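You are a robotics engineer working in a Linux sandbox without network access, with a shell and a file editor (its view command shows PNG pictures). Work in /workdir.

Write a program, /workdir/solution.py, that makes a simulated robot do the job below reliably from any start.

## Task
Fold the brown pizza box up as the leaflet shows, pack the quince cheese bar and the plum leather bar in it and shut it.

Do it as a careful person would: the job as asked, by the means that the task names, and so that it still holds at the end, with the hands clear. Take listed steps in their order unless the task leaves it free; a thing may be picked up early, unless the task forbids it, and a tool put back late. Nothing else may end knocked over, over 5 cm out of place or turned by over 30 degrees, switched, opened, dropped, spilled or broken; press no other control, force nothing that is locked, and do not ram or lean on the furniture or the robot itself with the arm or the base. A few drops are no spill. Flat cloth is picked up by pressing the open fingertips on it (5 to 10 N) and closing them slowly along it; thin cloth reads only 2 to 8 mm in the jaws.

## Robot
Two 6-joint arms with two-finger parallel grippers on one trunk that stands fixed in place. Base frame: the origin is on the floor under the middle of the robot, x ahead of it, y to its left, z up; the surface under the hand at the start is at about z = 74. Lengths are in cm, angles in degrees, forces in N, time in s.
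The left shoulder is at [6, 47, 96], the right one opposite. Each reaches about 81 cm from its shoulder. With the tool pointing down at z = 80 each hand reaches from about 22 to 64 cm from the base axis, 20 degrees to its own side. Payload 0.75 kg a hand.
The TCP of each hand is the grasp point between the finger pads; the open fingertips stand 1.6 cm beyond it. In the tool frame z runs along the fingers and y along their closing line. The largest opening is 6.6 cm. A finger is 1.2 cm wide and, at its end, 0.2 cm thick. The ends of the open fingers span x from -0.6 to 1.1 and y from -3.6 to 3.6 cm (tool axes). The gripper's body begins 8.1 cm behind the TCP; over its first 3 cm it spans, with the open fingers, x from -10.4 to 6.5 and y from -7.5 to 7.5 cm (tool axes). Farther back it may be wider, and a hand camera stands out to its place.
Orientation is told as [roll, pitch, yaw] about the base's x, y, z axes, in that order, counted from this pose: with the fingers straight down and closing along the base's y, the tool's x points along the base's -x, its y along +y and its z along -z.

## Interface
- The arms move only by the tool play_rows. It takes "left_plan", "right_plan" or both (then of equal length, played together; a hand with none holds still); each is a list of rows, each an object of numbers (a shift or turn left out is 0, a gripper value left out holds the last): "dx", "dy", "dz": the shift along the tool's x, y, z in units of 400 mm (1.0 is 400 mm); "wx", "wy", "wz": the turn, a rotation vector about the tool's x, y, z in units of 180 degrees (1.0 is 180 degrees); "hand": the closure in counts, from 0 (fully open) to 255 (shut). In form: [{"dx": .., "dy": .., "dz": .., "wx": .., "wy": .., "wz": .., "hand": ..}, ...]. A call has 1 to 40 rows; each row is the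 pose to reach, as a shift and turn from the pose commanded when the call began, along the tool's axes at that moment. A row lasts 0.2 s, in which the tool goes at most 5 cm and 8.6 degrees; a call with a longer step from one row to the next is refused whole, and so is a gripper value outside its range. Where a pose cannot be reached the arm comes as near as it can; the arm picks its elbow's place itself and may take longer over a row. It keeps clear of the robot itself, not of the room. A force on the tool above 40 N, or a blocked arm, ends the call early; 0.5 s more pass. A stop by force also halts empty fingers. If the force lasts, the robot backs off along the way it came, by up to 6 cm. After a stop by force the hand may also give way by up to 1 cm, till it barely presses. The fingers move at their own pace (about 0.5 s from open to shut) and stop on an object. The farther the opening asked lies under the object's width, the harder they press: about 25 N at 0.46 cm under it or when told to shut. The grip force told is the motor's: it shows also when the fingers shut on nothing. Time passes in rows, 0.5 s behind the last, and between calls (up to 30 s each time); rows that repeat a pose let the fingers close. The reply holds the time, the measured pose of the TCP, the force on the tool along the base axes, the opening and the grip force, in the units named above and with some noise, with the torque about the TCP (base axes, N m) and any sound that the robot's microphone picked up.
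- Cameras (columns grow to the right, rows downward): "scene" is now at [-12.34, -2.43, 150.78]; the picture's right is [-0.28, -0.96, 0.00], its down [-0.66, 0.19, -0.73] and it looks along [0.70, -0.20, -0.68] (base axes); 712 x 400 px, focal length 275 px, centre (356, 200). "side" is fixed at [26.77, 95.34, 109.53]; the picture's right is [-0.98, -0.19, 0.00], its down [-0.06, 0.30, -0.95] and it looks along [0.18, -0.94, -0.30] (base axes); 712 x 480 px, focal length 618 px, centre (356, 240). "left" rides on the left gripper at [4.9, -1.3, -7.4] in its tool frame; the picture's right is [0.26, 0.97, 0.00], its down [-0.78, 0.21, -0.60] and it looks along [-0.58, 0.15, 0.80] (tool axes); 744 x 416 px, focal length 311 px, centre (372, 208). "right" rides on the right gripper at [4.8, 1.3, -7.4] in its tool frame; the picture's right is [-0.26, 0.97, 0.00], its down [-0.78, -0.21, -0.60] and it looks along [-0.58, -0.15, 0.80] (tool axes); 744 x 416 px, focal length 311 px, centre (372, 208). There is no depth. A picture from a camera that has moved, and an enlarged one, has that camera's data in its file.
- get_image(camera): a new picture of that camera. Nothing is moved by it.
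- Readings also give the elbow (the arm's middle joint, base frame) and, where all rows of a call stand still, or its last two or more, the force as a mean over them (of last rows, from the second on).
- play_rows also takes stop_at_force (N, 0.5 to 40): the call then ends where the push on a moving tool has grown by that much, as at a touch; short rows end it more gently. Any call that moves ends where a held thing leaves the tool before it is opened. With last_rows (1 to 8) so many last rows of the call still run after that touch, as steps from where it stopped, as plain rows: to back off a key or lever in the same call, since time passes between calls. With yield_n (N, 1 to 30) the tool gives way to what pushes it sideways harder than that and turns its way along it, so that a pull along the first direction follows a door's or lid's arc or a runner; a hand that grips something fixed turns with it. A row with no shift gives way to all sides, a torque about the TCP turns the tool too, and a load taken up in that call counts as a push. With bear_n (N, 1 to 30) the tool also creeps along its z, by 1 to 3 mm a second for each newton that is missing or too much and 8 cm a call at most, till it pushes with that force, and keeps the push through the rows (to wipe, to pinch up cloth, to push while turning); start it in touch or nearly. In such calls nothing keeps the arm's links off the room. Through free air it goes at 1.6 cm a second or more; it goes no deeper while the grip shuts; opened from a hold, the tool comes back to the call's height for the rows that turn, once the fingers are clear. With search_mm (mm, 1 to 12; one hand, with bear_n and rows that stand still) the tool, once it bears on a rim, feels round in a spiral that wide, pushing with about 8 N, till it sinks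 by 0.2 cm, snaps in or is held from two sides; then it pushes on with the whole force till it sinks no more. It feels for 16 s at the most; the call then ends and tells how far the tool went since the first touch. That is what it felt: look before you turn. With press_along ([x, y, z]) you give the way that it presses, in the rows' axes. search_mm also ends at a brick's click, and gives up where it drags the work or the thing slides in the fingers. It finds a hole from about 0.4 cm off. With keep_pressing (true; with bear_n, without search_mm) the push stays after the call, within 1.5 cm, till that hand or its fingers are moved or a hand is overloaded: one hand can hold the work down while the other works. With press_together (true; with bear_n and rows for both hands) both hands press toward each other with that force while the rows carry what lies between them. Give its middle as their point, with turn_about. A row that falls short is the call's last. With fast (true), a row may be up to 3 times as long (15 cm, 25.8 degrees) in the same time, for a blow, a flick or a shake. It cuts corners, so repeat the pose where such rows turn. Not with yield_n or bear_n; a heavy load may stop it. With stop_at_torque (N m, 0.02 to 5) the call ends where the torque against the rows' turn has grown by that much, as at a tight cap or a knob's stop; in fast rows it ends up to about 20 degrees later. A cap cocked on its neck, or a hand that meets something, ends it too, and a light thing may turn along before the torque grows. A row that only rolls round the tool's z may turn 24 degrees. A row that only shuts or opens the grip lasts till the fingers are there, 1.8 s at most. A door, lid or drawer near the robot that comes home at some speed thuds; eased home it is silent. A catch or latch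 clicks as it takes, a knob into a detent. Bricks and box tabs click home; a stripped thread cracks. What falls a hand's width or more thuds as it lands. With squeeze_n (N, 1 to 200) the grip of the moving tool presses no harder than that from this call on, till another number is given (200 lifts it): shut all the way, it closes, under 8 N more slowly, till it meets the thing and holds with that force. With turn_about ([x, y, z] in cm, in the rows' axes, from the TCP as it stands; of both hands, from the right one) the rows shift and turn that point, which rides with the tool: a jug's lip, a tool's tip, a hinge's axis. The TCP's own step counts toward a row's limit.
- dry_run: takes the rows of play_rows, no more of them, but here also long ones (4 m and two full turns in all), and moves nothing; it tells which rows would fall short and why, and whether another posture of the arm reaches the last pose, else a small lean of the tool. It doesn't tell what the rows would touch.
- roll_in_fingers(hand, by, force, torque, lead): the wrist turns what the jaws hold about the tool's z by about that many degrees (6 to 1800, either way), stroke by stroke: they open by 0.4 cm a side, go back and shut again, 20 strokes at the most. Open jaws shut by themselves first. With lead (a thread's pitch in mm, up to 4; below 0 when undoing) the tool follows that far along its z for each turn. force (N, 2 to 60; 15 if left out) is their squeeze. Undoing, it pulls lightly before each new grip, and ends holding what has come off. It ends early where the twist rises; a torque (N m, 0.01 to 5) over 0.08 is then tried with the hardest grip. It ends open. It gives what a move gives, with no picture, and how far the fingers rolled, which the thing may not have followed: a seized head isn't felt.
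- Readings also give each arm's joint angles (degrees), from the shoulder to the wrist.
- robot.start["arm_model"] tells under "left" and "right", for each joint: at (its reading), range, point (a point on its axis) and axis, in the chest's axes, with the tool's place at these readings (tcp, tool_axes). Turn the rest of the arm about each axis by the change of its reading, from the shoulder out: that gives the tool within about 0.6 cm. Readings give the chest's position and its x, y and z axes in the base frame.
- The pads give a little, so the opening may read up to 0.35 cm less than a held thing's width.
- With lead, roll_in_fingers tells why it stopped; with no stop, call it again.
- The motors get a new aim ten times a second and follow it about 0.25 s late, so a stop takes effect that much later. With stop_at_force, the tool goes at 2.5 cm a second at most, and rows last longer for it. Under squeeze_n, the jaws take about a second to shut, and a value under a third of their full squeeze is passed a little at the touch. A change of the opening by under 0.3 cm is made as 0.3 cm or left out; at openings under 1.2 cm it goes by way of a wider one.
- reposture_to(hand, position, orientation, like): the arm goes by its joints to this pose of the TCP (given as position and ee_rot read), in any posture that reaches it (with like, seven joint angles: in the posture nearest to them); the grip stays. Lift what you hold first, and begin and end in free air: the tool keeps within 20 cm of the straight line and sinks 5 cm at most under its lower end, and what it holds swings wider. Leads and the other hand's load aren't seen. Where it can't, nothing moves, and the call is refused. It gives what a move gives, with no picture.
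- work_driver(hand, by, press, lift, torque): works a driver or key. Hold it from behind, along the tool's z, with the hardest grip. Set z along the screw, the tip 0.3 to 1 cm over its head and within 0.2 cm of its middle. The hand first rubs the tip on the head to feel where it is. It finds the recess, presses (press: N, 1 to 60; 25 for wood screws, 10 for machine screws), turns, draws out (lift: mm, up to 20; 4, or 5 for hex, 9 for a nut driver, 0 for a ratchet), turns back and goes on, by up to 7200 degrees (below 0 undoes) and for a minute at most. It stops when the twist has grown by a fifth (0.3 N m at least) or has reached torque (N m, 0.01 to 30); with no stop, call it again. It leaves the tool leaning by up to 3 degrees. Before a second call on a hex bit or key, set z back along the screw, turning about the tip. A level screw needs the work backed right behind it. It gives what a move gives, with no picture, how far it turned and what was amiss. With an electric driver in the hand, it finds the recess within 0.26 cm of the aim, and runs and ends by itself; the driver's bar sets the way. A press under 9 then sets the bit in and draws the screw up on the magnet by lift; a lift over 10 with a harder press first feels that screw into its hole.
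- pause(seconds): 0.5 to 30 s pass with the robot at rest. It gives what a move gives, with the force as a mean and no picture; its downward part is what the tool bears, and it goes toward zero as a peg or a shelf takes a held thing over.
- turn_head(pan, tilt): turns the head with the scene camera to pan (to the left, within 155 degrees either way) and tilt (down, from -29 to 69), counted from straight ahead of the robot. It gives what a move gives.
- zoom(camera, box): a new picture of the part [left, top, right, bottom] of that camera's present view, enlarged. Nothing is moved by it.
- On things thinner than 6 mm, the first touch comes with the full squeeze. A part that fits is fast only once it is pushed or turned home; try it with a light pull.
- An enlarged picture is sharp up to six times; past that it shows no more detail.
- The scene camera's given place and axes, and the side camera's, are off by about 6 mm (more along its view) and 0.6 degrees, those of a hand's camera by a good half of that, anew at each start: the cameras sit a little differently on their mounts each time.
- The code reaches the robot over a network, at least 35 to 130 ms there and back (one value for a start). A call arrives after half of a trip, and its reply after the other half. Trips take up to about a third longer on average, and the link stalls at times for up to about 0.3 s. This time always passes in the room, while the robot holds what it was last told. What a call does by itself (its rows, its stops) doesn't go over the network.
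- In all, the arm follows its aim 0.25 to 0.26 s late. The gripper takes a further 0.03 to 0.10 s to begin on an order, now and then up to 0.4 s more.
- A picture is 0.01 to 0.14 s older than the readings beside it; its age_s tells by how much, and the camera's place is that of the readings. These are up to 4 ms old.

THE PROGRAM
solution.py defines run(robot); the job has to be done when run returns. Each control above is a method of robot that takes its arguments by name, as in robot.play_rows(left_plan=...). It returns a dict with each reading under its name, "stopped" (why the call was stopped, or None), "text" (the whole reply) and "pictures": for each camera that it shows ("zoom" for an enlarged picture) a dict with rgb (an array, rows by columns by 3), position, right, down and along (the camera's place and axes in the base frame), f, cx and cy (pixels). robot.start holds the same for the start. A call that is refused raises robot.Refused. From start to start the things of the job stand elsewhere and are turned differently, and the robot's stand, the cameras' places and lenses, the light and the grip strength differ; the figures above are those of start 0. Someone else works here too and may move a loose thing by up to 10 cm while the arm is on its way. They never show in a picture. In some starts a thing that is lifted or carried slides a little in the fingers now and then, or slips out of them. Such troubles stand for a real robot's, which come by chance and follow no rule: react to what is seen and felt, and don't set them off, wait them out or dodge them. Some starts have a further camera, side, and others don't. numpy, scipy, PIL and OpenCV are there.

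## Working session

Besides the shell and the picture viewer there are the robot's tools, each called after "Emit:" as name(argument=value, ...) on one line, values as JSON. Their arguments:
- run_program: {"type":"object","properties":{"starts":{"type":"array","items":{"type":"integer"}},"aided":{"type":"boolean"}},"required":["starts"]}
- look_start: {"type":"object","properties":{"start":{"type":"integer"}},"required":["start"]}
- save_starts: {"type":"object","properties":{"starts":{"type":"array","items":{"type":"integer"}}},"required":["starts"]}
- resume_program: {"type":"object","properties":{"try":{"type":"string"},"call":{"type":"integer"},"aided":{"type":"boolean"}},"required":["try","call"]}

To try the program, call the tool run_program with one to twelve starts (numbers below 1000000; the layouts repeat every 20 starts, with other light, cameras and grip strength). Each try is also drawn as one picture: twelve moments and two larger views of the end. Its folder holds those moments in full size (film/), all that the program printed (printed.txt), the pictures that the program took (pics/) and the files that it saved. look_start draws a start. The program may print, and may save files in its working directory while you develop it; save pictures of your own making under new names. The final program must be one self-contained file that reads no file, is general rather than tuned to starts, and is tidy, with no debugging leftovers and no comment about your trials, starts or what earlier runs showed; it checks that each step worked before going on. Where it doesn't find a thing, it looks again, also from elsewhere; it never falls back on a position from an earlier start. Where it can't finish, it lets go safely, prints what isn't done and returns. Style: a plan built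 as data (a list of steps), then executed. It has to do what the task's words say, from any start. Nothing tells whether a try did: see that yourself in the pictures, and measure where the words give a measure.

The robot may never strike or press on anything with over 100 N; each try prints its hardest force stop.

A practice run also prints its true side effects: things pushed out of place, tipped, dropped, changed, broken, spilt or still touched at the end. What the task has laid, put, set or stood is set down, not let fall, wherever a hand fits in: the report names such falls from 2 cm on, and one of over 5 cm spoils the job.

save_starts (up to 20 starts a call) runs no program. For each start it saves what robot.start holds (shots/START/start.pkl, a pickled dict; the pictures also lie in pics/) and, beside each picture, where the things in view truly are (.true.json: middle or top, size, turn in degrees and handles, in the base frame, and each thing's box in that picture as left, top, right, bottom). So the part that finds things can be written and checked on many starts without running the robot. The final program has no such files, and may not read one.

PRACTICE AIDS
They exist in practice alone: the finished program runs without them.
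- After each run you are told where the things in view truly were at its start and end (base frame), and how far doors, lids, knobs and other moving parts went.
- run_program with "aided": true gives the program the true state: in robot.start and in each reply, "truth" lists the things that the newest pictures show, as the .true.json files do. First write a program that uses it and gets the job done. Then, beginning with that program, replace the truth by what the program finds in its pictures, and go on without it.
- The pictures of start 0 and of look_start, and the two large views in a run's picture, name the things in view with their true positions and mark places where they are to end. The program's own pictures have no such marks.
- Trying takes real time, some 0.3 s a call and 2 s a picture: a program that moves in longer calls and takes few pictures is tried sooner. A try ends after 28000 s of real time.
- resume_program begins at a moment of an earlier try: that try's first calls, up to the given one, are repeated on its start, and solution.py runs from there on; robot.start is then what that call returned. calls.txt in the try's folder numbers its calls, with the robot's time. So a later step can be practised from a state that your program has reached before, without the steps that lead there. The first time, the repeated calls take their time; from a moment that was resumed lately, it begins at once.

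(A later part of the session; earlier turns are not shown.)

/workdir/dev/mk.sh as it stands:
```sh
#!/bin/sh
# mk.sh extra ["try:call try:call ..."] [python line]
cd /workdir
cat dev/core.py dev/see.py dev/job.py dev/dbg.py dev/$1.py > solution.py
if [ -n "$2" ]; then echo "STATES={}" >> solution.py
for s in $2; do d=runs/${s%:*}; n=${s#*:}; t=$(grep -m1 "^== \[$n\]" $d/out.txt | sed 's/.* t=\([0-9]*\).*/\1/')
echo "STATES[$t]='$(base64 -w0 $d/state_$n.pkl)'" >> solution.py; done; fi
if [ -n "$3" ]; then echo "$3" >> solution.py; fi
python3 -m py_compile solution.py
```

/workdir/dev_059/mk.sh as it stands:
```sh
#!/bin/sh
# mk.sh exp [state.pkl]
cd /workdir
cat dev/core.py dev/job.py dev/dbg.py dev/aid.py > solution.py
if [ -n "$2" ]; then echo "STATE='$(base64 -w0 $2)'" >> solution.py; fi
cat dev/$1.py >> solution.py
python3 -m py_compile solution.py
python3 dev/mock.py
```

View /workdir/runs/091_start46/film.png

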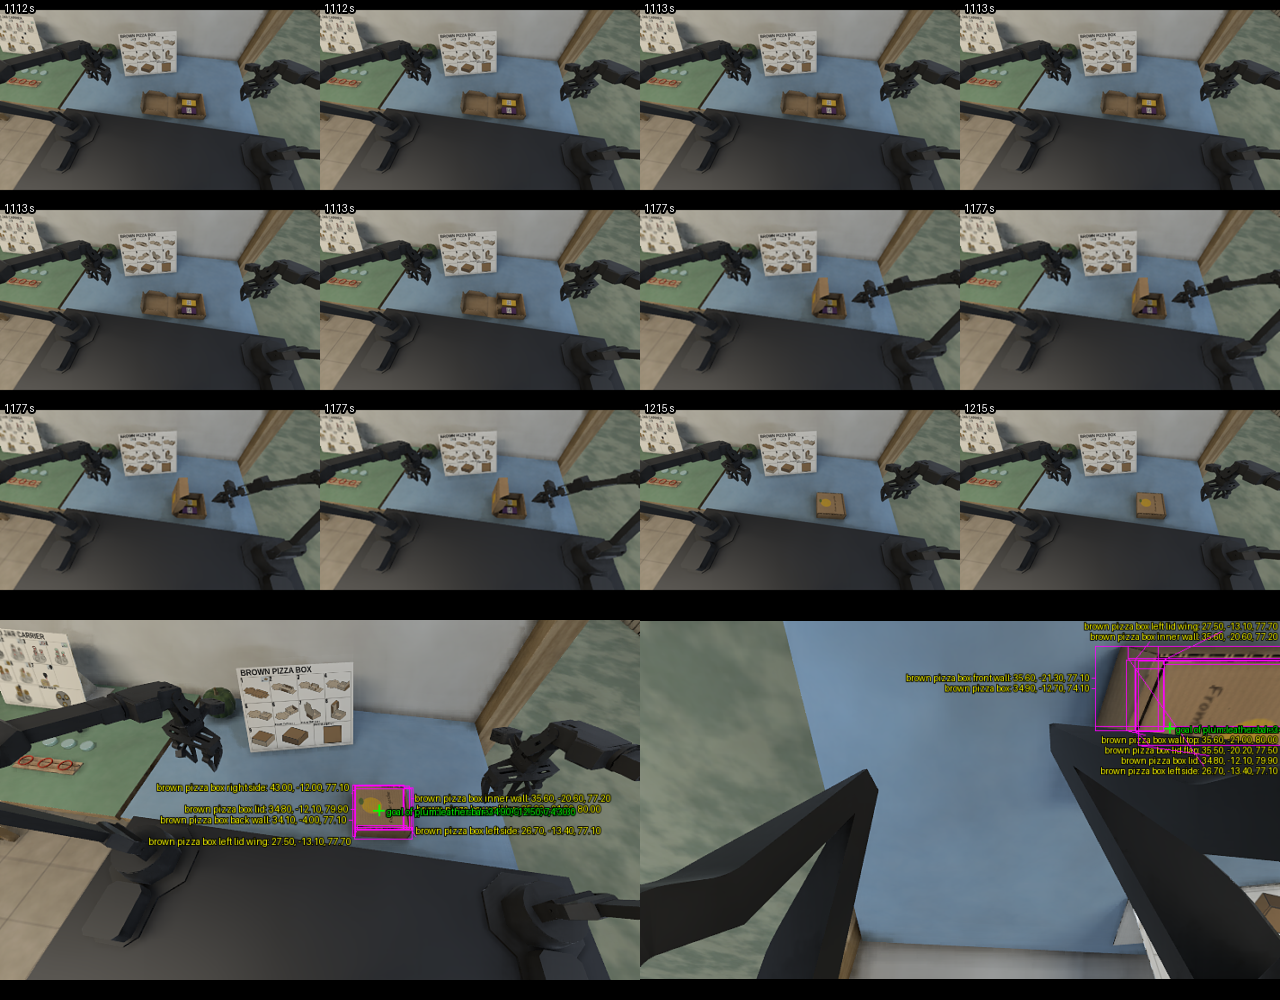

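```bash
cd /workdir; export OMP_NUM_THREADS=1 OPENBLAS_NUM_THREADS=1; sh dev/mk.sh plain; cp dev/job.py tmp/job_091.py; timeout 550 python3 dev/mock.py 0 3 7 12 2>&1 | tail -20
```

```text
0 plays 518 q [ 48. -35.  90.] ok
   MOCK: roll the front wall ov hands 1.2 apart in play 338
   MOCK: roll the front wall ov hands 0.3 apart in play 339
3 plays 531 p [ 48. -35.  90.] q [ 56. -24.  90.] ok
   MOCK: roll the front wall ov hands 1.2 apart in play 351
   MOCK: roll the front wall ov hands 0.3 apart in play 352
7 plays 529 p [ 50. -33.   0.] q [ 32. -44.   0.] ok
   MOCK: roll the front wall ov hands 1.2 apart in play 349
   MOCK: roll the front wall ov hands 0.3 apart in play 350
12 plays 530 p [ 56. -13.  90.] q [ 56. -26.  90.] ok
   MOCK: roll the front wall ov hands 1.2 apart in play 350
   MOCK: roll the front wall ov hands 0.3 apart in play 351
```

Emit:
run_program(starts=[60,62,65,70,73,74,78,79,64,67,76,77], aided=true)

```text
start 60: the program ran to its end; ended at 1188 s after 602 calls; force stops 0; side effects: none; picture: runs/092_start60/film.png
truly, at the start (base frame, cm): brown pizza box middle [42.2, 10.4, 74.1], turned -10.0 degrees; quince cheese bar middle [37.3, -24.0, 74.8], turned -64.0 degrees; brown pizza box inside top [42.2, 10.5, 74.3], turned -10.0 degrees; plum leather bar middle [63.2, -18.3, 74.8], turned -99.0 degrees; brown pizza box inner wall middle [39.0, -7.3, 74.1], turned to -0.0 degrees (shut 90.0, open 0.0); brown pizza box wall top middle [39.5, -4.2, 74.1], turned to -0.0 degrees (shut 90.0, open 0.0); brown pizza box left side middle [31.3, 12.3, 74.1], turned to -0.0 degrees (shut 90.0, open 0.0); brown pizza box front wall middle [40.1, -1.0, 74.1], turned to -0.0 degrees (shut 90.0, open 0.0); brown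 pizza box left front ear middle [29.3, 1.3, 74.1], turned to -0.0 degrees (shut 90.0, open 0.0); brown pizza box right front ear middle [51.0, -2.7, 74.1], turned to -0.0 degrees (shut 90.0, open 0.0); brown pizza box left back ear middle [33.3, 23.4, 74.1], turned to 0.0 degrees (shut 90.0, open 0.0); brown pizza box back wall middle [44.2, 21.8, 74.1], turned to -0.0 degrees (shut 90.0, open 0.0); brown pizza box left lid wing middle [36.5, 34.8, 74.1], turned to 0.0 degrees (shut 90.0, open 0.0); brown pizza box right side middle [53.1, 8.4, 74.1], turned to -0.0 degrees (shut 90.0, open 0.0); brown pizza box lid middle [46.2, 32.6, 74.1], turned to 0.0 degrees (shut 90.0, open 0.0); brown pizza box right back ear middle [55.0, 19.5, 74.1], turned to 0.0 degrees (shut 90.0, open 0.0)
truly, at the end (base frame, cm): brown pizza box middle [34.5, -12.6, 74.1], turned 4.0 degrees; quince cheese bar middle [37.7, -12.1, 75.1], turned 2.0 degrees; brown pizza box inside top [34.5, -12.5, 74.3], turned 4.0 degrees; plum leather bar middle [31.5, -12.4, 75.1], turned -179.0 degrees; brown pizza box wall top middle [35.0, -21.0, 80.0], turned to 82.9 degrees (shut 90.0, open 0.0); brown pizza box left front ear middle [29.8, -21.3, 77.1], turned to 89.6 degrees (shut 90.0, open 0.0); brown pizza box front wall middle [35.0, -21.3, 77.1], turned to 89.6 degrees (shut 90.0, open 0.0); brown pizza box lid flap middle [35.0, -20.2, 77.6], turned to 88.4 degrees (shut 90.0, open 0.0); brown pizza box inner wall middle [35.0, -20.6, 77.2], turned to 96.3 degrees (shut 90.0, open 0.0); brown pizza box right front ear middle [40.2, -20.6, 77.1], turned to 89.6 degrees (shut 90.0, open 0.0); brown pizza box lid middle [34.4, -12.0, 80.0], turned to 91.5 degrees (shut 90.0, open 0.0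); brown pizza box left lid wing middle [26.9, -12.8, 77.7], turned to 92.1 degrees (shut 90.0, open 0.0); brown pizza box left side middle [26.3, -13.2, 77.1], turned to 89.2 degrees (shut 90.0, open 0.0); brown pizza box right lid wing middle [42.0, -11.8, 77.7], turned to 93.3 degrees (shut 90.0, open 0.0); brown pizza box right side middle [42.7, -12.1, 77.1], turned to 89.2 degrees (shut 90.0, open 0.0); brown pizza box left back ear middle [28.7, -4.7, 77.1], turned to 90.1 degrees (shut 90.0, open 0.0)
truly, parts that move: brown pizza box inner wall turns from 90 (shut) to 0 (open) degrees: -0 at the start, -0 to 105.7 on the way, 96.3 at the end; brown pizza box wall top turns from 90 (shut) to 0 (open) degrees: -0 at the start, -0.3 to 97.1 on the way, 82.9 at the end; brown pizza box left side turns from 90 (shut) to 0 (open) degrees: -0 at the start, -0 to 152.8 on the way, 89.2 at the end; brown pizza box front wall turns from 90 (shut) to 0 (open) degrees: -0 at the start, -1.4 to 90.4 on the way, 89.6 at the end; brown pizza box left front ear turns from 90 (shut) to 0 (open) degrees: -0 at the start, -40.8 to 172 on the way, 89.6 at the end; brown pizza box right front ear turns from 90 (shut) to 0 (open) degrees: -0 at the start, -32.2 to 172 on the way, 89.6 at the end; brown pizza box left back ear turns from 90 (shut) to 0 (open) degrees: 0 at the start, -41.1 to 172 on the way, 90.1 at the end; brown pizza box back wall turns from 90 (shut) to 0 (open) degrees: -0 at the start, -2.5 to 90.5 on the way, 88.1 at the end
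[602] The box is folded, packed and shut.

start 62: the program ran to its end; ended at 1193 s after 614 calls; force stops 0; side effects: none; picture: runs/092_start62/film.png
truly, at the start (base frame, cm): brown pizza box middle [43.5, 22.1, 74.1], turned 16.0 degrees; quince cheese bar middle [33.9, -9.5, 74.8], turned -86.0 degrees; brown pizza box inside top [43.4, 22.2, 74.3], turned 16.0 degrees; plum leather bar middle [47.1, -7.2, 74.8], turned 124.0 degrees; brown pizza box left side middle [32.8, 19.1, 74.1], turned to -0.0 degrees (shut 90.0, open 0.0); brown pizza box left front ear middle [35.9, 8.2, 74.1], turned to -0.0 degrees (shut 90.0, open 0.0); brown pizza box left back ear middle [29.8, 29.9, 74.1], turned to 0.0 degrees (shut 90.0, open 0.0); brown pizza box front wall middle [46.6, 10.9, 74.1], turned to -0.0 degrees (shut 90.0, open 0.0); brown pizza box back wall middle [40.4, 33.2, 74.1], turned to -0.0 degrees (shut 90.0, open 0.0); brown pizza box wall top middle [47.5, 7.8, 74.1], turned to -0.0 degrees (shut 90.0, open 0.0); brown pizza box right side middle [54.1, 25.1, 74.1], turned to -0.0 degrees (shut 90.0, open 0.0); brown pizza box inner wall middle [48.3, 4.7, 74.1], turned to -0.0 degrees (shut 90.0, open 0.0); brown pizza box right front ear middle [57.2, 14.2, 74.1], turned to -0.0 degrees (shut 90.0, open 0.0); brown pizza box right back ear middle [51.1, 35.9, 74.1], turned to 0.0 degrees (shut 90.0, open 0.0); brown pizza box left lid wing middle [27.7, 41.5, 74.1], turned to 0.0 degrees (shut 90.0, open 0.0); brown pizza box lid middle [37.4, 43.9, 74.1], turned to 0.0 degrees (shut 90.0, open 0.0)
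truly, at the end (base frame, cm): brown pizza box middle [36.4, -12.2, 74.1], turned 5.0 degrees; quince cheese bar middle [39.7, -11.5, 75.1], turned 8.0 degrees; brown pizza box inside top [36.4, -12.0, 74.3], turned 5.0 degrees; plum leather bar middle [33.6, -12.1, 75.1], turned -176.0 degrees; brown pizza box wall top middle [37.1, -20.5, 80.0], turned to 78.1 degrees (shut 90.0, open 0.0); brown pizza box left front ear middle [31.9, -20.9, 77.1], turned to 89.6 degrees (shut 90.0, open 0.0); brown pizza box front wall middle [37.1, -20.8, 77.1], turned to 89.6 degrees (shut 90.0, open 0.0); brown pizza box inner wall middle [37.1, -20.1, 77.2], turned to 101.0 degrees (shut 90.0, open 0.0); brown pizza box lid flap middle [37.0, -19.7, 77.5], turned to 88.3 degrees (shut 90.0, open 0.0); brown pizza box right front ear middle [42.3, -20.1, 77.1], turned to 89.6 degrees (shut 90.0, open 0.0); brown pizza box lid middle [36.4, -11.5, 79.9], turned to 91.6 degrees (shut 90.0, open 0.0); brown pizza box left lid wing middle [28.7, -12.5, 77.7], turned to 90.2 degrees (shut 90.0, open 0.0); brown pizza box left side middle [28.3, -12.8, 77.1], turned to 89.3 degrees (shut 90.0, open 0.0); brown pizza box right lid wing middle [44.0, -11.2, 77.7], turned to 91.2 degrees (shut 90.0, open 0.0); brown pizza box right side middle [44.6, -11.5, 77.1], turned to 89.3 degrees (shut 90.0, open 0.0); brown pizza box left back ear middle [30.5, -4.3, 77.1], turned to 90.8 degrees (shut 90.0, open 0.0)
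truly, parts that move: brown pizza box left side turns from 90 (shut) to 0 (open) degrees: -0 at the start, -0 to 150 on the way, 89.3 at the end; brown pizza box left front ear turns from 90 (shut) to 0 (open) degrees: -0 at the start, -29.1 to 172 on the way, 89.6 at the end; brown pizza box left back ear turns from 90 (shut) to 0 (open) degrees: 0 at the start, -29.2 to 172 on the way, 90.8 at the end; brown pizza box front wall turns from 90 (shut) to 0 (open) degrees: -0 at the start, -1.5 to 90.8 on the way, 89.6 at the end; brown pizza box back wall turns from 90 (shut) to 0 (open) degrees: -0 at the start, -2.5 to 90.5 on the way, 88.5 at the end; brown pizza box wall top turns from 90 (shut) to 0 (open) degrees: -0 at the start, -0.3 to 92.2 on the way, 78.1 at the end; brown pizza box right side turns from 90 (shut) to 0 (open) degrees: -0 at the start, -0 to 151.3 on the way, 89.3 at the end; brown pizza box inner wall turns from 90 (shut) to 0 (open) degrees: -0 at the start, -0 to 111.3 on the way, 101 at the end
[614] The box is folded, packed and shut.

start 65: the program ran to its end; ended at 1273 s after 654 calls; force stops 2, the hardest at 40 N; side effects: none; picture: runs/092_start65/film.png
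truly, at the start (base frame, cm): brown pizza box middle [44.6, 8.8, 74.1], turned -21.0 degrees; quince cheese bar middle [42.1, -19.7, 74.8], turned 64.0 degrees; brown pizza box inside top [44.7, 8.9, 74.3], turned -21.0 degrees; plum leather bar middle [56.0, -16.8, 74.8], turned 120.0 degrees; brown pizza box left side middle [34.3, 12.8, 74.1], turned to -0.0 degrees (shut 90.0, open 0.0); brown pizza box left front ear middle [30.2, 2.3, 74.1], turned to -0.0 degrees (shut 90.0, open 0.0); brown pizza box left back ear middle [38.4, 23.3, 74.1], turned to 0.0 degrees (shut 90.0, open 0.0); brown pizza box front wall middle [40.4, -2.0, 74.1], turned to -0.0 degrees (shut 90.0, open 0.0); brown pizza box wall top middle [39.2, -5.0, 74.1], turned to -0.0 degrees (shut 90.0, open 0.0); brown pizza box back wall middle [48.8, 19.6, 74.1], turned to -0.0 degrees (shut 90.0, open 0.0); brown pizza box inner wall middle [38.1, -8.0, 74.1], turned to -0.0 degrees (shut 90.0, open 0.0); brown pizza box right side middle [54.9, 4.8, 74.1], turned to -0.0 degrees (shut 90.0, open 0.0); brown pizza box right front ear middle [50.8, -5.7, 74.1], turned to -0.0 degrees (shut 90.0, open 0.0); brown pizza box left lid wing middle [43.7, 33.8, 74.1], turned to 0.0 degrees (shut 90.0, open 0.0); brown pizza box right back ear middle [59.0, 15.3, 74.1], turned to 0.0 degrees (shut 90.0, open 0.0); brown pizza box lid middle [52.9, 29.9, 74.1], turned to 0.0 degrees (shut 90.0, open 0.0)
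truly, at the end (base frame, cm): brown pizza box middle [35.0, -13.1, 74.1], turned 2.0 degrees; quince cheese bar middle [38.2, -12.9, 75.1], turned -175.0 degrees; brown pizza box inside top [35.0, -13.0, 74.3], turned 2.0 degrees; plum leather bar middle [32.1, -13.2, 75.1], turned -177.0 degrees; brown pizza box wall top middle [35.3, -21.5, 80.0], turned to 83.5 degrees (shut 90.0, open 0.0); brown pizza box left front ear middle [30.1, -21.7, 77.1], turned to 89.6 degrees (shut 90.0, open 0.0); brown pizza box front wall middle [35.3, -21.8, 77.1], turned to 89.5 degrees (shut 90.0, open 0.0); brown pizza box lid flap middle [35.3, -20.7, 77.6], turned to 89.0 degrees (shut 90.0, open 0.0); brown pizza box inner wall middle [35.3, -21.1, 77.2], turned to 95.8 degrees (shut 90.0, open 0.0); brown pizza box right front ear middle [40.6, -21.3, 77.1], turned to 89.6 degrees (shut 90.0, open 0.0); brown pizza box lid middle [35.0, -12.5, 80.0], turned to 91.0 degrees (shut 90.0, open 0.0); brown pizza box left lid wing middle [27.5, -13.2, 77.7], turned to 95.4 degrees (shut 90.0, open 0.0); brown pizza box left side middle [26.8, -13.5, 77.1], turned to 89.2 degrees (shut 90.0, open 0.0); brown pizza box right lid wing middle [42.6, -12.6, 77.7], turned to 93.1 degrees (shut 90.0, open 0.0); brown pizza box right side middle [43.2, -12.8, 77.1], turned to 89.2 degrees (shut 90.0, open 0.0); brown pizza box left back ear middle [29.4, -5.1, 77.1], turned to 91.0 degrees (shut 90.0, open 0.0)
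truly, parts that move: brown pizza box left side turns from 90 (shut) to 0 (open) degrees: -0 at the start, -0 to 153.3 on the way, 89.2 at the end; brown pizza box left front ear turns from 90 (shut) to 0 (open) degrees: -0 at the start, -41.8 to 172 on the way, 89.6 at the end; brown pizza box left back ear turns from 90 (shut) to 0 (open) degrees: 0 at the start, -42.1 to 172 on the way, 91 at the end; brown pizza box front wall turns from 90 (shut) to 0 (open) degrees: -0 at the start, -1.3 to 90.4 on the way, 89.5 at the end; brown pizza box wall top turns from 90 (shut) to 0 (open) degrees: -0 at the start, -0.3 to 97 on the way, 83.5 at the end; brown pizza box back wall turns from 90 (shut) to 0 (open) degrees: -0 at the start, -2.4 to 90.5 on the way, 88.8 at the end; brown pizza box inner wall turns from 90 (shut) to 0 (open) degrees: -0 at the start, -0 to 103.2 on the way, 95.8 at the end; brown pizza box right side turns from 90 (shut) to 0 (open) degrees: -0 at the start, -0 to 153 on the way, 89.2 at the end
[654] The box is folded, packed and shut.

start 70: the program ran to its end; ended at 1201 s after 638 calls; force stops 0; side effects: none; picture: runs/092_start70/film.png
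truly, at the start (base frame, cm): brown pizza box middle [31.9, 11.3, 74.1], turned -7.0 degrees; quince cheese bar middle [26.0, -18.7, 74.8], turned 66.0 degrees; brown pizza box inside top [31.9, 11.5, 74.3], turned -7.0 degrees; plum leather bar middle [56.8, -10.6, 74.8], turned 22.0 degrees; brown pizza box back wall middle [33.4, 22.8, 74.1], turned to -0.0 degrees (shut 90.0, open 0.0); brown pizza box right side middle [42.8, 9.9, 74.1], turned to -0.0 degrees (shut 90.0, open 0.0); brown pizza box left side middle [20.9, 12.7, 74.1], turned to -0.0 degrees (shut 90.0, open 0.0); brown pizza box right back ear middle [44.3, 21.1, 74.1], turned to 0.0 degrees (shut 90.0, open 0.0); brown pizza box left back ear middle [22.4, 23.9, 74.1], turned to 0.0 degrees (shut 90.0, open 0.0); brown pizza box front wall middle [30.4, -0.2, 74.1], turned to -0.0 degrees (shut 90.0, open 0.0); brown pizza box wall top middle [30.0, -3.4, 74.1], turned to -0.0 degrees (shut 90.0, open 0.0); brown pizza box right front ear middle [41.4, -1.3, 74.1], turned to -0.0 degrees (shut 90.0, open 0.0); brown pizza box left front ear middle [19.5, 1.6, 74.1], turned to -0.0 degrees (shut 90.0, open 0.0); brown pizza box lid middle [34.8, 33.8, 74.1], turned to 0.0 degrees (shut 90.0, open 0.0); brown pizza box inner wall middle [29.6, -6.5, 74.1], turned to -0.0 degrees (shut 90.0, open 0.0); brown pizza box right lid wing middle [44.7, 32.8, 74.1], turned to 0.0 degrees (shut 90.0, open 0.0)
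truly, at the end (base frame, cm): brown pizza box middle [35.1, -12.4, 74.1], turned 3.0 degrees; quince cheese bar middle [38.3, -12.1, 75.1], turned -175.0 degrees; brown pizza box inside top [35.1, -12.2, 74.3], turned 3.0 degrees; plum leather bar middle [32.6, -12.6, 75.1], turned 2.0 degrees; brown pizza box wall top middle [35.5, -20.7, 80.0], turned to 81.9 degrees (shut 90.0, open 0.0); brown pizza box left front ear middle [30.3, -20.9, 77.1], turned to 89.6 degrees (shut 90.0, open 0.0); brown pizza box lid flap middle [35.5, -19.9, 78.1], turned to 89.3 degrees (shut 90.0, open 0.0); brown pizza box front wall middle [35.5, -21.0, 77.1], turned to 89.6 degrees (shut 90.0, open 0.0); brown pizza box inner wall middle [35.5, -20.3, 77.2], turned to 97.3 degrees (shut 90.0, open 0.0); brown pizza box right front ear middle [40.8, -20.5, 77.1], turned to 89.6 degrees (shut 90.0, open 0.0); brown pizza box lid middle [35.1, -11.6, 80.2], turned to 90.3 degrees (shut 90.0, open 0.0); brown pizza box left lid wing middle [27.7, -12.4, 78.0], turned to 95.8 degrees (shut 90.0, open 0.0); brown pizza box left side middle [27.0, -12.7, 77.1], turned to 89.0 degrees (shut 90.0, open 0.0); brown pizza box right lid wing middle [42.7, -11.7, 78.0], turned to 93.5 degrees (shut 90.0, open 0.0); brown pizza box right side middle [43.3, -12.0, 77.1], turned to 89.0 degrees (shut 90.0, open 0.0); brown pizza box left back ear middle [29.5, -4.3, 77.1], turned to 89.6 degrees (shut 90.0, open 0.0)
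truly, parts that move: brown pizza box back wall turns from 90 (shut) to 0 (open) degrees: -0 at the start, -2.5 to 90.4 on the way, 87.7 at the end; brown pizza box right side turns from 90 (shut) to 0 (open) degrees: -0 at the start, -0 to 151.3 on the way, 89 at the end; brown pizza box left side turns from 90 (shut) to 0 (open) degrees: -0 at the start, -0 to 149.8 on the way, 89 at the end; brown pizza box right back ear turns from 90 (shut) to 0 (open) degrees: 0 at the start, -35 to 172 on the way, 91.6 at the end; brown pizza box left back ear turns from 90 (shut) to 0 (open) degrees: 0 at the start, -28.5 to 172 on the way, 89.6 at the end; brown pizza box front wall turns from 90 (shut) to 0 (open) degrees: -0 at the start, -1.5 to 90.4 on the way, 89.6 at the end; brown pizza box wall top turns from 90 (shut) to 0 (open) degrees: -0 at the start, -0.2 to 95.4 on the way, 81.9 at the end; brown pizza box right front ear turns from 90 (shut) to 0 (open) degrees: -0 at the start, -34.8 to 172 on the way, 89.6 at the end
[638] The box is folded, packed and shut.

start 73: the program ran to its end; ended at 1216 s after 613 calls; force stops 0; side effects: none; picture: runs/092_start73/film.png
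truly, at the start (base frame, cm): brown pizza box middle [46.0, 1.3, 74.1], turned -4.0 degrees; quince cheese bar middle [31.7, -21.9, 74.8], turned 4.0 degrees; brown pizza box inside top [46.0, 1.5, 74.3], turned -4.0 degrees; plum leather bar middle [54.9, -30.7, 74.8], turned 13.0 degrees; brown pizza box inner wall middle [44.8, -16.7, 74.1], turned to -0.0 degrees (shut 90.0, open 0.0); brown pizza box wall top middle [45.0, -13.5, 74.1], turned to -0.0 degrees (shut 90.0, open 0.0); brown pizza box front wall middle [45.3, -10.3, 74.1], turned to -0.0 degrees (shut 90.0, open 0.0); brown pizza box left side middle [35.0, 2.0, 74.1], turned to -0.0 degrees (shut 90.0, open 0.0); brown pizza box left back ear middle [35.7, 13.2, 74.1], turned to 0.0 degrees (shut 90.0, open 0.0); brown pizza box left front ear middle [34.2, -9.2, 74.1], turned to -0.0 degrees (shut 90.0, open 0.0); brown pizza box right front ear middle [56.3, -10.7, 74.1], turned to -0.0 degrees (shut 90.0, open 0.0); brown pizza box back wall middle [46.7, 12.8, 74.1], turned to -0.0 degrees (shut 90.0, open 0.0); brown pizza box left lid wing middle [37.5, 24.9, 74.1], turned to 0.0 degrees (shut 90.0, open 0.0); brown pizza box lid middle [47.5, 23.9, 74.1], turned to 0.0 degrees (shut 90.0, open 0.0); brown pizza box right side middle [57.0, 0.6, 74.1], turned to -0.0 degrees (shut 90.0, open 0.0); brown pizza box right back ear middle [57.8, 11.8, 74.1], turned to 0.0 degrees (shut 90.0, open 0.0)
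truly, at the end (base frame, cm): brown pizza box middle [34.7, -13.0, 74.1], turned 4.0 degrees; quince cheese bar middle [37.8, -12.6, 75.1], turned -178.0 degrees; brown pizza box inside top [34.7, -12.8, 74.3], turned 4.0 degrees; plum leather bar middle [31.9, -12.7, 75.1], turned 3.0 degrees; brown pizza box wall top middle [35.3, -21.3, 80.0], turned to 83.0 degrees (shut 90.0, open 0.0); brown pizza box left front ear middle [30.1, -21.6, 77.1], turned to 89.6 degrees (shut 90.0, open 0.0); brown pizza box front wall middle [35.3, -21.6, 77.1], turned to 89.6 degrees (shut 90.0, open 0.0); brown pizza box inner wall middle [35.3, -20.9, 77.2], turned to 96.2 degrees (shut 90.0, open 0.0); brown pizza box lid flap middle [35.2, -20.5, 77.5], turned to 88.6 degrees (shut 90.0, open 0.0); brown pizza box right front ear middle [40.5, -21.0, 77.1], turned to 89.6 degrees (shut 90.0, open 0.0); brown pizza box lid middle [34.7, -12.4, 79.9], turned to 91.4 degrees (shut 90.0, open 0.0); brown pizza box left lid wing middle [27.2, -13.2, 77.7], turned to 93.0 degrees (shut 90.0, open 0.0); brown pizza box left side middle [26.6, -13.5, 77.1], turned to 89.2 degrees (shut 90.0, open 0.0); brown pizza box right lid wing middle [42.2, -12.2, 77.7], turned to 95.3 degrees (shut 90.0, open 0.0); brown pizza box right side middle [42.9, -12.4, 77.1], turned to 89.2 degrees (shut 90.0, open 0.0); brown pizza box left back ear middle [28.9, -5.1, 77.1], turned to 90.9 degrees (shut 90.0, open 0.0)
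truly, parts that move: brown pizza box inner wall turns from 90 (shut) to 0 (open) degrees: -0 at the start, -0 to 109 on the way, 96.2 at the end; brown pizza box wall top turns from 90 (shut) to 0 (open) degrees: -0 at the start, -0.3 to 97 on the way, 83 at the end; brown pizza box front wall turns from 90 (shut) to 0 (open) degrees: -0 at the start, -2.8 to 90.4 on the way, 89.6 at the end; brown pizza box left side turns from 90 (shut) to 0 (open) degrees: -0 at the start, -0 to 150.7 on the way, 89.2 at the end; brown pizza box left back ear turns from 90 (shut) to 0 (open) degrees: 0 at the start, -32 to 172 on the way, 90.9 at the end; brown pizza box left front ear turns from 90 (shut) to 0 (open) degrees: -0 at the start, -31.7 to 172 on the way, 89.6 at the end; brown pizza box right front ear turns from 90 (shut) to 0 (open) degrees: -0 at the start, -43 to 172 on the way, 89.6 at the end; brown pizza box back wall turns from 90 (shut) to 0 (open) degrees: -0 at the start, -2.5 to 90.5 on the way, 88.7 at the end
[613] The box is folded, packed and shut.

start 74: the program ran to its end; ended at 1253 s after 647 calls; force stops 1, the hardest at 40 N; side effects: none; picture: runs/092_start74/film.png
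truly, at the start (base frame, cm): brown pizza box middle [39.4, 14.0, 74.1], turned 30.0 degrees; quince cheese bar middle [35.9, -14.3, 74.8], turned -106.0 degrees; brown pizza box inside top [39.4, 14.1, 74.3], turned 30.0 degrees; plum leather bar middle [52.2, -21.8, 74.8], turned 103.0 degrees; brown pizza box left front ear middle [35.6, -1.3, 74.1], turned to -0.0 degrees (shut 90.0, open 0.0); brown pizza box left side middle [29.9, 8.4, 74.1], turned to -0.0 degrees (shut 90.0, open 0.0); brown pizza box inner wall middle [48.5, -1.6, 74.1], turned to -0.0 degrees (shut 90.0, open 0.0); brown pizza box wall top middle [46.9, 1.2, 74.1], turned to -0.0 degrees (shut 90.0, open 0.0); brown pizza box left back ear middle [24.2, 18.1, 74.1], turned to 0.0 degrees (shut 90.0, open 0.0); brown pizza box front wall middle [45.3, 4.0, 74.1], turned to -0.0 degrees (shut 90.0, open 0.0); brown pizza box back wall middle [33.6, 24.0, 74.1], turned to -0.0 degrees (shut 90.0, open 0.0); brown pizza box right side middle [49.0, 19.6, 74.1], turned to -0.0 degrees (shut 90.0, open 0.0); brown pizza box right back ear middle [43.3, 29.3, 74.1], turned to 0.0 degrees (shut 90.0, open 0.0); brown pizza box left lid wing middle [19.2, 28.8, 74.1], turned to 0.0 degrees (shut 90.0, open 0.0); brown pizza box lid middle [28.0, 33.5, 74.1], turned to 0.0 degrees (shut 90.0, open 0.0); brown pizza box right front ear middle [54.7, 9.8, 74.1], turned to -0.0 degrees (shut 90.0, open 0.0)
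truly, at the end (base frame, cm): brown pizza box middle [35.2, -12.2, 74.1], turned 4.0 degrees; quince cheese bar middle [38.2, -11.2, 75.1], turned 5.0 degrees; brown pizza box inside top [35.2, -12.1, 74.3], turned 4.0 degrees; plum leather bar middle [32.2, -11.9, 75.1], turned 3.0 degrees; brown pizza box wall top middle [35.8, -20.6, 80.0], turned to 82.8 degrees (shut 90.0, open 0.0); brown pizza box left front ear middle [30.6, -21.0, 77.1], turned to 89.6 degrees (shut 90.0, open 0.0); brown pizza box front wall middle [35.9, -20.9, 77.1], turned to 89.6 degrees (shut 90.0, open 0.0); brown pizza box inner wall middle [35.8, -20.2, 77.2], turned to 96.4 degrees (shut 90.0, open 0.0); brown pizza box lid flap middle [35.8, -19.8, 77.5], turned to 88.5 degrees (shut 90.0, open 0.0); brown pizza box right front ear middle [41.1, -20.1, 77.1], turned to 89.6 degrees (shut 90.0, open 0.0); brown pizza box lid middle [35.1, -11.6, 80.0], turned to 91.5 degrees (shut 90.0, open 0.0); brown pizza box left lid wing middle [27.7, -12.5, 77.7], turned to 96.6 degrees (shut 90.0, open 0.0); brown pizza box left side middle [27.0, -12.9, 77.1], turned to 89.2 degrees (shut 90.0, open 0.0); brown pizza box right lid wing middle [42.7, -11.4, 77.7], turned to 93.5 degrees (shut 90.0, open 0.0); brown pizza box right side middle [43.3, -11.6, 77.1], turned to 89.2 degrees (shut 90.0, open 0.0); brown pizza box left back ear middle [29.3, -4.4, 77.1], turned to 90.6 degrees (shut 90.0, open 0.0)
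truly, parts that move: brown pizza box left front ear turns from 90 (shut) to 0 (open) degrees: -0 at the start, -29.9 to 172 on the way, 89.6 at the end; brown pizza box left side turns from 90 (shut) to 0 (open) degrees: -0 at the start, -0 to 150.3 on the way, 89.2 at the end; brown pizza box inner wall turns from 90 (shut) to 0 (open) degrees: -0 at the start, -0 to 108.9 on the way, 96.4 at the end; brown pizza box wall top turns from 90 (shut) to 0 (open) degrees: -0 at the start, -0.3 to 96.7 on the way, 82.8 at the end; brown pizza box left back ear turns from 90 (shut) to 0 (open) degrees: 0 at the start, -30.1 to 172 on the way, 90.6 at the end; brown pizza box front wall turns from 90 (shut) to 0 (open) degrees: -0 at the start, -1.6 to 90.4 on the way, 89.6 at the end; brown pizza box back wall turns from 90 (shut) to 0 (open) degrees: -0 at the start, -2.5 to 90.5 on the way, 88.5 at the end; brown pizza box right side turns from 90 (shut) to 0 (open) degrees: -0 at the start, -0 to 151.6 on the way, 89.2 at the end
[647] The box is folded, packed and shut.

start 78: the program ran to its end; ended at 1243 s after 652 calls; force stops 0; side effects: none; picture: runs/092_start78/film.png
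truly, at the start (base frame, cm): brown pizza box middle [33.3, 12.9, 74.1], turned 30.0 degrees; quince cheese bar middle [22.6, -12.4, 74.8], turned 47.0 degrees; brown pizza box inside top [33.2, 13.1, 74.3], turned 30.0 degrees; plum leather bar middle [38.1, -17.1, 74.8], turned -174.0 degrees; brown pizza box right side middle [42.9, 18.4, 74.1], turned to -0.0 degrees (shut 90.0, open 0.0); brown pizza box right back ear middle [37.3, 28.2, 74.1], turned to 0.0 degrees (shut 90.0, open 0.0); brown pizza box back wall middle [27.6, 23.0, 74.1], turned to -0.0 degrees (shut 90.0, open 0.0); brown pizza box right front ear middle [48.4, 8.6, 74.1], turned to -0.0 degrees (shut 90.0, open 0.0); brown pizza box left front ear middle [29.2, -2.3, 74.1], turned to -0.0 degrees (shut 90.0, open 0.0); brown pizza box front wall middle [39.0, 2.8, 74.1], turned to -0.0 degrees (shut 90.0, open 0.0); brown pizza box inner wall middle [42.2, -2.8, 74.1], turned to -0.0 degrees (shut 90.0, open 0.0); brown pizza box wall top middle [40.6, 0.0, 74.1], turned to -0.0 degrees (shut 90.0, open 0.0); brown pizza box left side middle [23.7, 7.4, 74.1], turned to -0.0 degrees (shut 90.0, open 0.0); pizza box leaflet middle [62.8, 24.6, 87.3], turned -79.0 degrees; brown pizza box left back ear middle [18.1, 17.2, 74.1], turned to 0.0 degrees (shut 90.0, open 0.0); brown pizza box right lid wing middle [30.6, 37.8, 74.1], turned to 0.0 degrees (shut 90.0, open 0.0)
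truly, at the end (base frame, cm): brown pizza box middle [35.5, -13.1, 74.1], turned 4.0 degrees; quince cheese bar middle [38.4, -12.2, 75.1], turned 4.0 degrees; brown pizza box inside top [35.4, -12.9, 74.3], turned 4.0 degrees; plum leather bar middle [32.8, -13.0, 75.1], turned 4.0 degrees; brown pizza box wall top middle [36.1, -21.4, 80.0], turned to 83.3 degrees (shut 90.0, open 0.0); brown pizza box left front ear middle [30.8, -21.7, 77.1], turned to 89.6 degrees (shut 90.0, open 0.0); brown pizza box lid flap middle [36.0, -20.5, 78.3], turned to 90.0 degrees (shut 90.0, open 0.0); brown pizza box front wall middle [36.1, -21.7, 77.1], turned to 89.6 degrees (shut 90.0, open 0.0); brown pizza box inner wall middle [36.0, -21.0, 77.2], turned to 96.0 degrees (shut 90.0, open 0.0); brown pizza box right front ear middle [41.3, -21.0, 77.1], turned to 89.6 degrees (shut 90.0, open 0.0); brown pizza box lid middle [35.4, -12.3, 80.4], turned to 89.4 degrees (shut 90.0, open 0.0); brown pizza box left lid wing middle [27.9, -13.3, 78.1], turned to 92.5 degrees (shut 90.0, open 0.0); brown pizza box left side middle [27.3, -13.6, 77.1], turned to 89.2 degrees (shut 90.0, open 0.0); brown pizza box right lid wing middle [43.0, -12.2, 78.1], turned to 92.6 degrees (shut 90.0, open 0.0); brown pizza box right side middle [43.6, -12.5, 77.1], turned to 89.2 degrees (shut 90.0, open 0.0); pizza box leaflet middle [62.8, 24.6, 87.3], turned -79.0 degrees
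truly, parts that move: brown pizza box right side turns from 90 (shut) to 0 (open) degrees: -0 at the start, -0 to 150.9 on the way, 89.2 at the end; brown pizza box right back ear turns from 90 (shut) to 0 (open) degrees: 0 at the start, -33.3 to 172 on the way, 91.2 at the end; brown pizza box back wall turns from 90 (shut) to 0 (open) degrees: -0 at the start, -3.3 to 90.5 on the way, 87.7 at the end; brown pizza box right front ear turns from 90 (shut) to 0 (open) degrees: -0 at the start, -33 to 172 on the way, 89.6 at the end; brown pizza box left front ear turns from 90 (shut) to 0 (open) degrees: -0 at the start, -30.5 to 172 on the way, 89.6 at the end; brown pizza box front wall turns from 90 (shut) to 0 (open) degrees: -0 at the start, -1.6 to 90.4 on the way, 89.6 at the end; brown pizza box inner wall turns from 90 (shut) to 0 (open) degrees: -0 at the start, -0.7 to 104.4 on the way, 96 at the end; brown pizza box wall top turns from 90 (shut) to 0 (open) degrees: -0 at the start, -0.6 to 96.8 on the way, 83.3 at the end
[652] The box is folded, packed and shut.

start 79: the program ran to its end; ended at 1363 s after 724 calls; force stops 1, the hardest at 40 N; side effects: none; picture: runs/092_start79/film.png
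truly, at the start (base frame, cm): brown pizza box middle [37.9, 13.7, 74.1], turned 21.0 degrees; quince cheese bar middle [34.3, -14.8, 74.8], turned 27.0 degrees; brown pizza box inside top [37.9, 13.8, 74.3], turned 21.0 degrees; plum leather bar middle [51.9, -11.3, 74.8], turned 68.0 degrees; brown pizza box back wall middle [33.8, 24.5, 74.1], turned to -0.0 degrees (shut 90.0, open 0.0); brown pizza box right back ear middle [44.2, 28.2, 74.1], turned to 0.0 degrees (shut 90.0, open 0.0); brown pizza box left back ear middle [23.6, 20.2, 74.1], turned to 0.0 degrees (shut 90.0, open 0.0); brown pizza box right side middle [48.3, 17.7, 74.1], turned to -0.0 degrees (shut 90.0, open 0.0); brown pizza box left front ear middle [31.7, -0.8, 74.1], turned to -0.0 degrees (shut 90.0, open 0.0); brown pizza box left side middle [27.6, 9.7, 74.1], turned to -0.0 degrees (shut 90.0, open 0.0); brown pizza box lid middle [29.8, 34.8, 74.1], turned to -0.0 degrees (shut 90.0, open 0.0); brown pizza box right lid wing middle [39.0, 38.7, 74.1], turned to 0.0 degrees (shut 90.0, open 0.0); brown pizza box front wall middle [42.1, 2.9, 74.1], turned to -0.0 degrees (shut 90.0, open 0.0); brown pizza box left lid wing middle [20.4, 31.6, 74.1], turned to 0.0 degrees (shut 90.0, open 0.0); brown pizza box inner wall middle [44.4, -3.1, 74.1], turned to -0.0 degrees (shut 90.0, open 0.0); brown pizza box wall top middle [43.2, -0.1, 74.1], turned to -0.0 degrees (shut 90.0, open 0.0)
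truly, at the end (base frame, cm): brown pizza box middle [35.9, -12.6, 74.1], turned 6.0 degrees; quince cheese bar middle [38.9, -12.0, 75.1], turned 8.0 degrees; brown pizza box inside top [35.9, -12.4, 74.3], turned 6.0 degrees; plum leather bar middle [33.2, -12.8, 75.1], turned 5.0 degrees; brown pizza box wall top middle [36.7, -20.9, 80.0], turned to 82.8 degrees (shut 90.0, open 0.0); brown pizza box left front ear middle [31.5, -21.4, 77.1], turned to 89.6 degrees (shut 90.0, open 0.0); brown pizza box front wall middle [36.8, -21.2, 77.1], turned to 89.6 degrees (shut 90.0, open 0.0); brown pizza box lid flap middle [36.7, -20.0, 78.0], turned to 89.0 degrees (shut 90.0, open 0.0); brown pizza box inner wall middle [36.7, -20.5, 77.2], turned to 96.4 degrees (shut 90.0, open 0.0); brown pizza box right front ear middle [42.0, -20.4, 77.1], turned to 89.6 degrees (shut 90.0, open 0.0); brown pizza box lid middle [35.9, -11.8, 80.2], turned to 90.6 degrees (shut 90.0, open 0.0); brown pizza box left lid wing middle [28.3, -13.0, 77.9], turned to 92.6 degrees (shut 90.0, open 0.0); brown pizza box left side middle [27.8, -13.4, 77.1], turned to 89.2 degrees (shut 90.0, open 0.0); brown pizza box right lid wing middle [43.5, -11.5, 77.9], turned to 92.2 degrees (shut 90.0, open 0.0); brown pizza box right side middle [44.1, -11.8, 77.1], turned to 89.2 degrees (shut 90.0, open 0.0); brown pizza box left back ear middle [29.9, -4.8, 77.1], turned to 89.6 degrees (shut 90.0, open 0.0)
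truly, parts that move: brown pizza box back wall turns from 90 (shut) to 0 (open) degrees: -0 at the start, -2.7 to 90.4 on the way, 87.7 at the end; brown pizza box right back ear turns from 90 (shut) to 0 (open) degrees: 0 at the start, -43.2 to 172 on the way, 90.8 at the end; brown pizza box left back ear turns from 90 (shut) to 0 (open) degrees: 0 at the start, -27.6 to 172 on the way, 89.6 at the end; brown pizza box right side turns from 90 (shut) to 0 (open) degrees: -0 at the start, -0 to 153.6 on the way, 89.2 at the end; brown pizza box left front ear turns from 90 (shut) to 0 (open) degrees: -0 at the start, -27.4 to 172 on the way, 89.6 at the end; brown pizza box left side turns from 90 (shut) to 0 (open) degrees: -0 at the start, -0 to 149.1 on the way, 89.2 at the end; brown pizza box lid turns from 90 (shut) to 0 (open) degrees: -0 at the start, -2.3 to 90.6 on the way, 90.6 at the end; brown pizza box right lid wing turns from 90 (shut) to 0 (open) degrees: 0 at the start, 0 to 172 on the way, 92.2 at the end
[80] Could not move the bars out of the way at this go: the quince cheese bar is not between the fingers
[662] Could not pack the quince cheese bar at this go: the quince cheese bar is not between the fingers
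[724] The box is folded, packed and shut.

start 64: the program ran to its end; ended at 1346 s after 735 calls; force stops 1, the hardest at 40 N; side effects: none; picture: runs/092_start64/film.png
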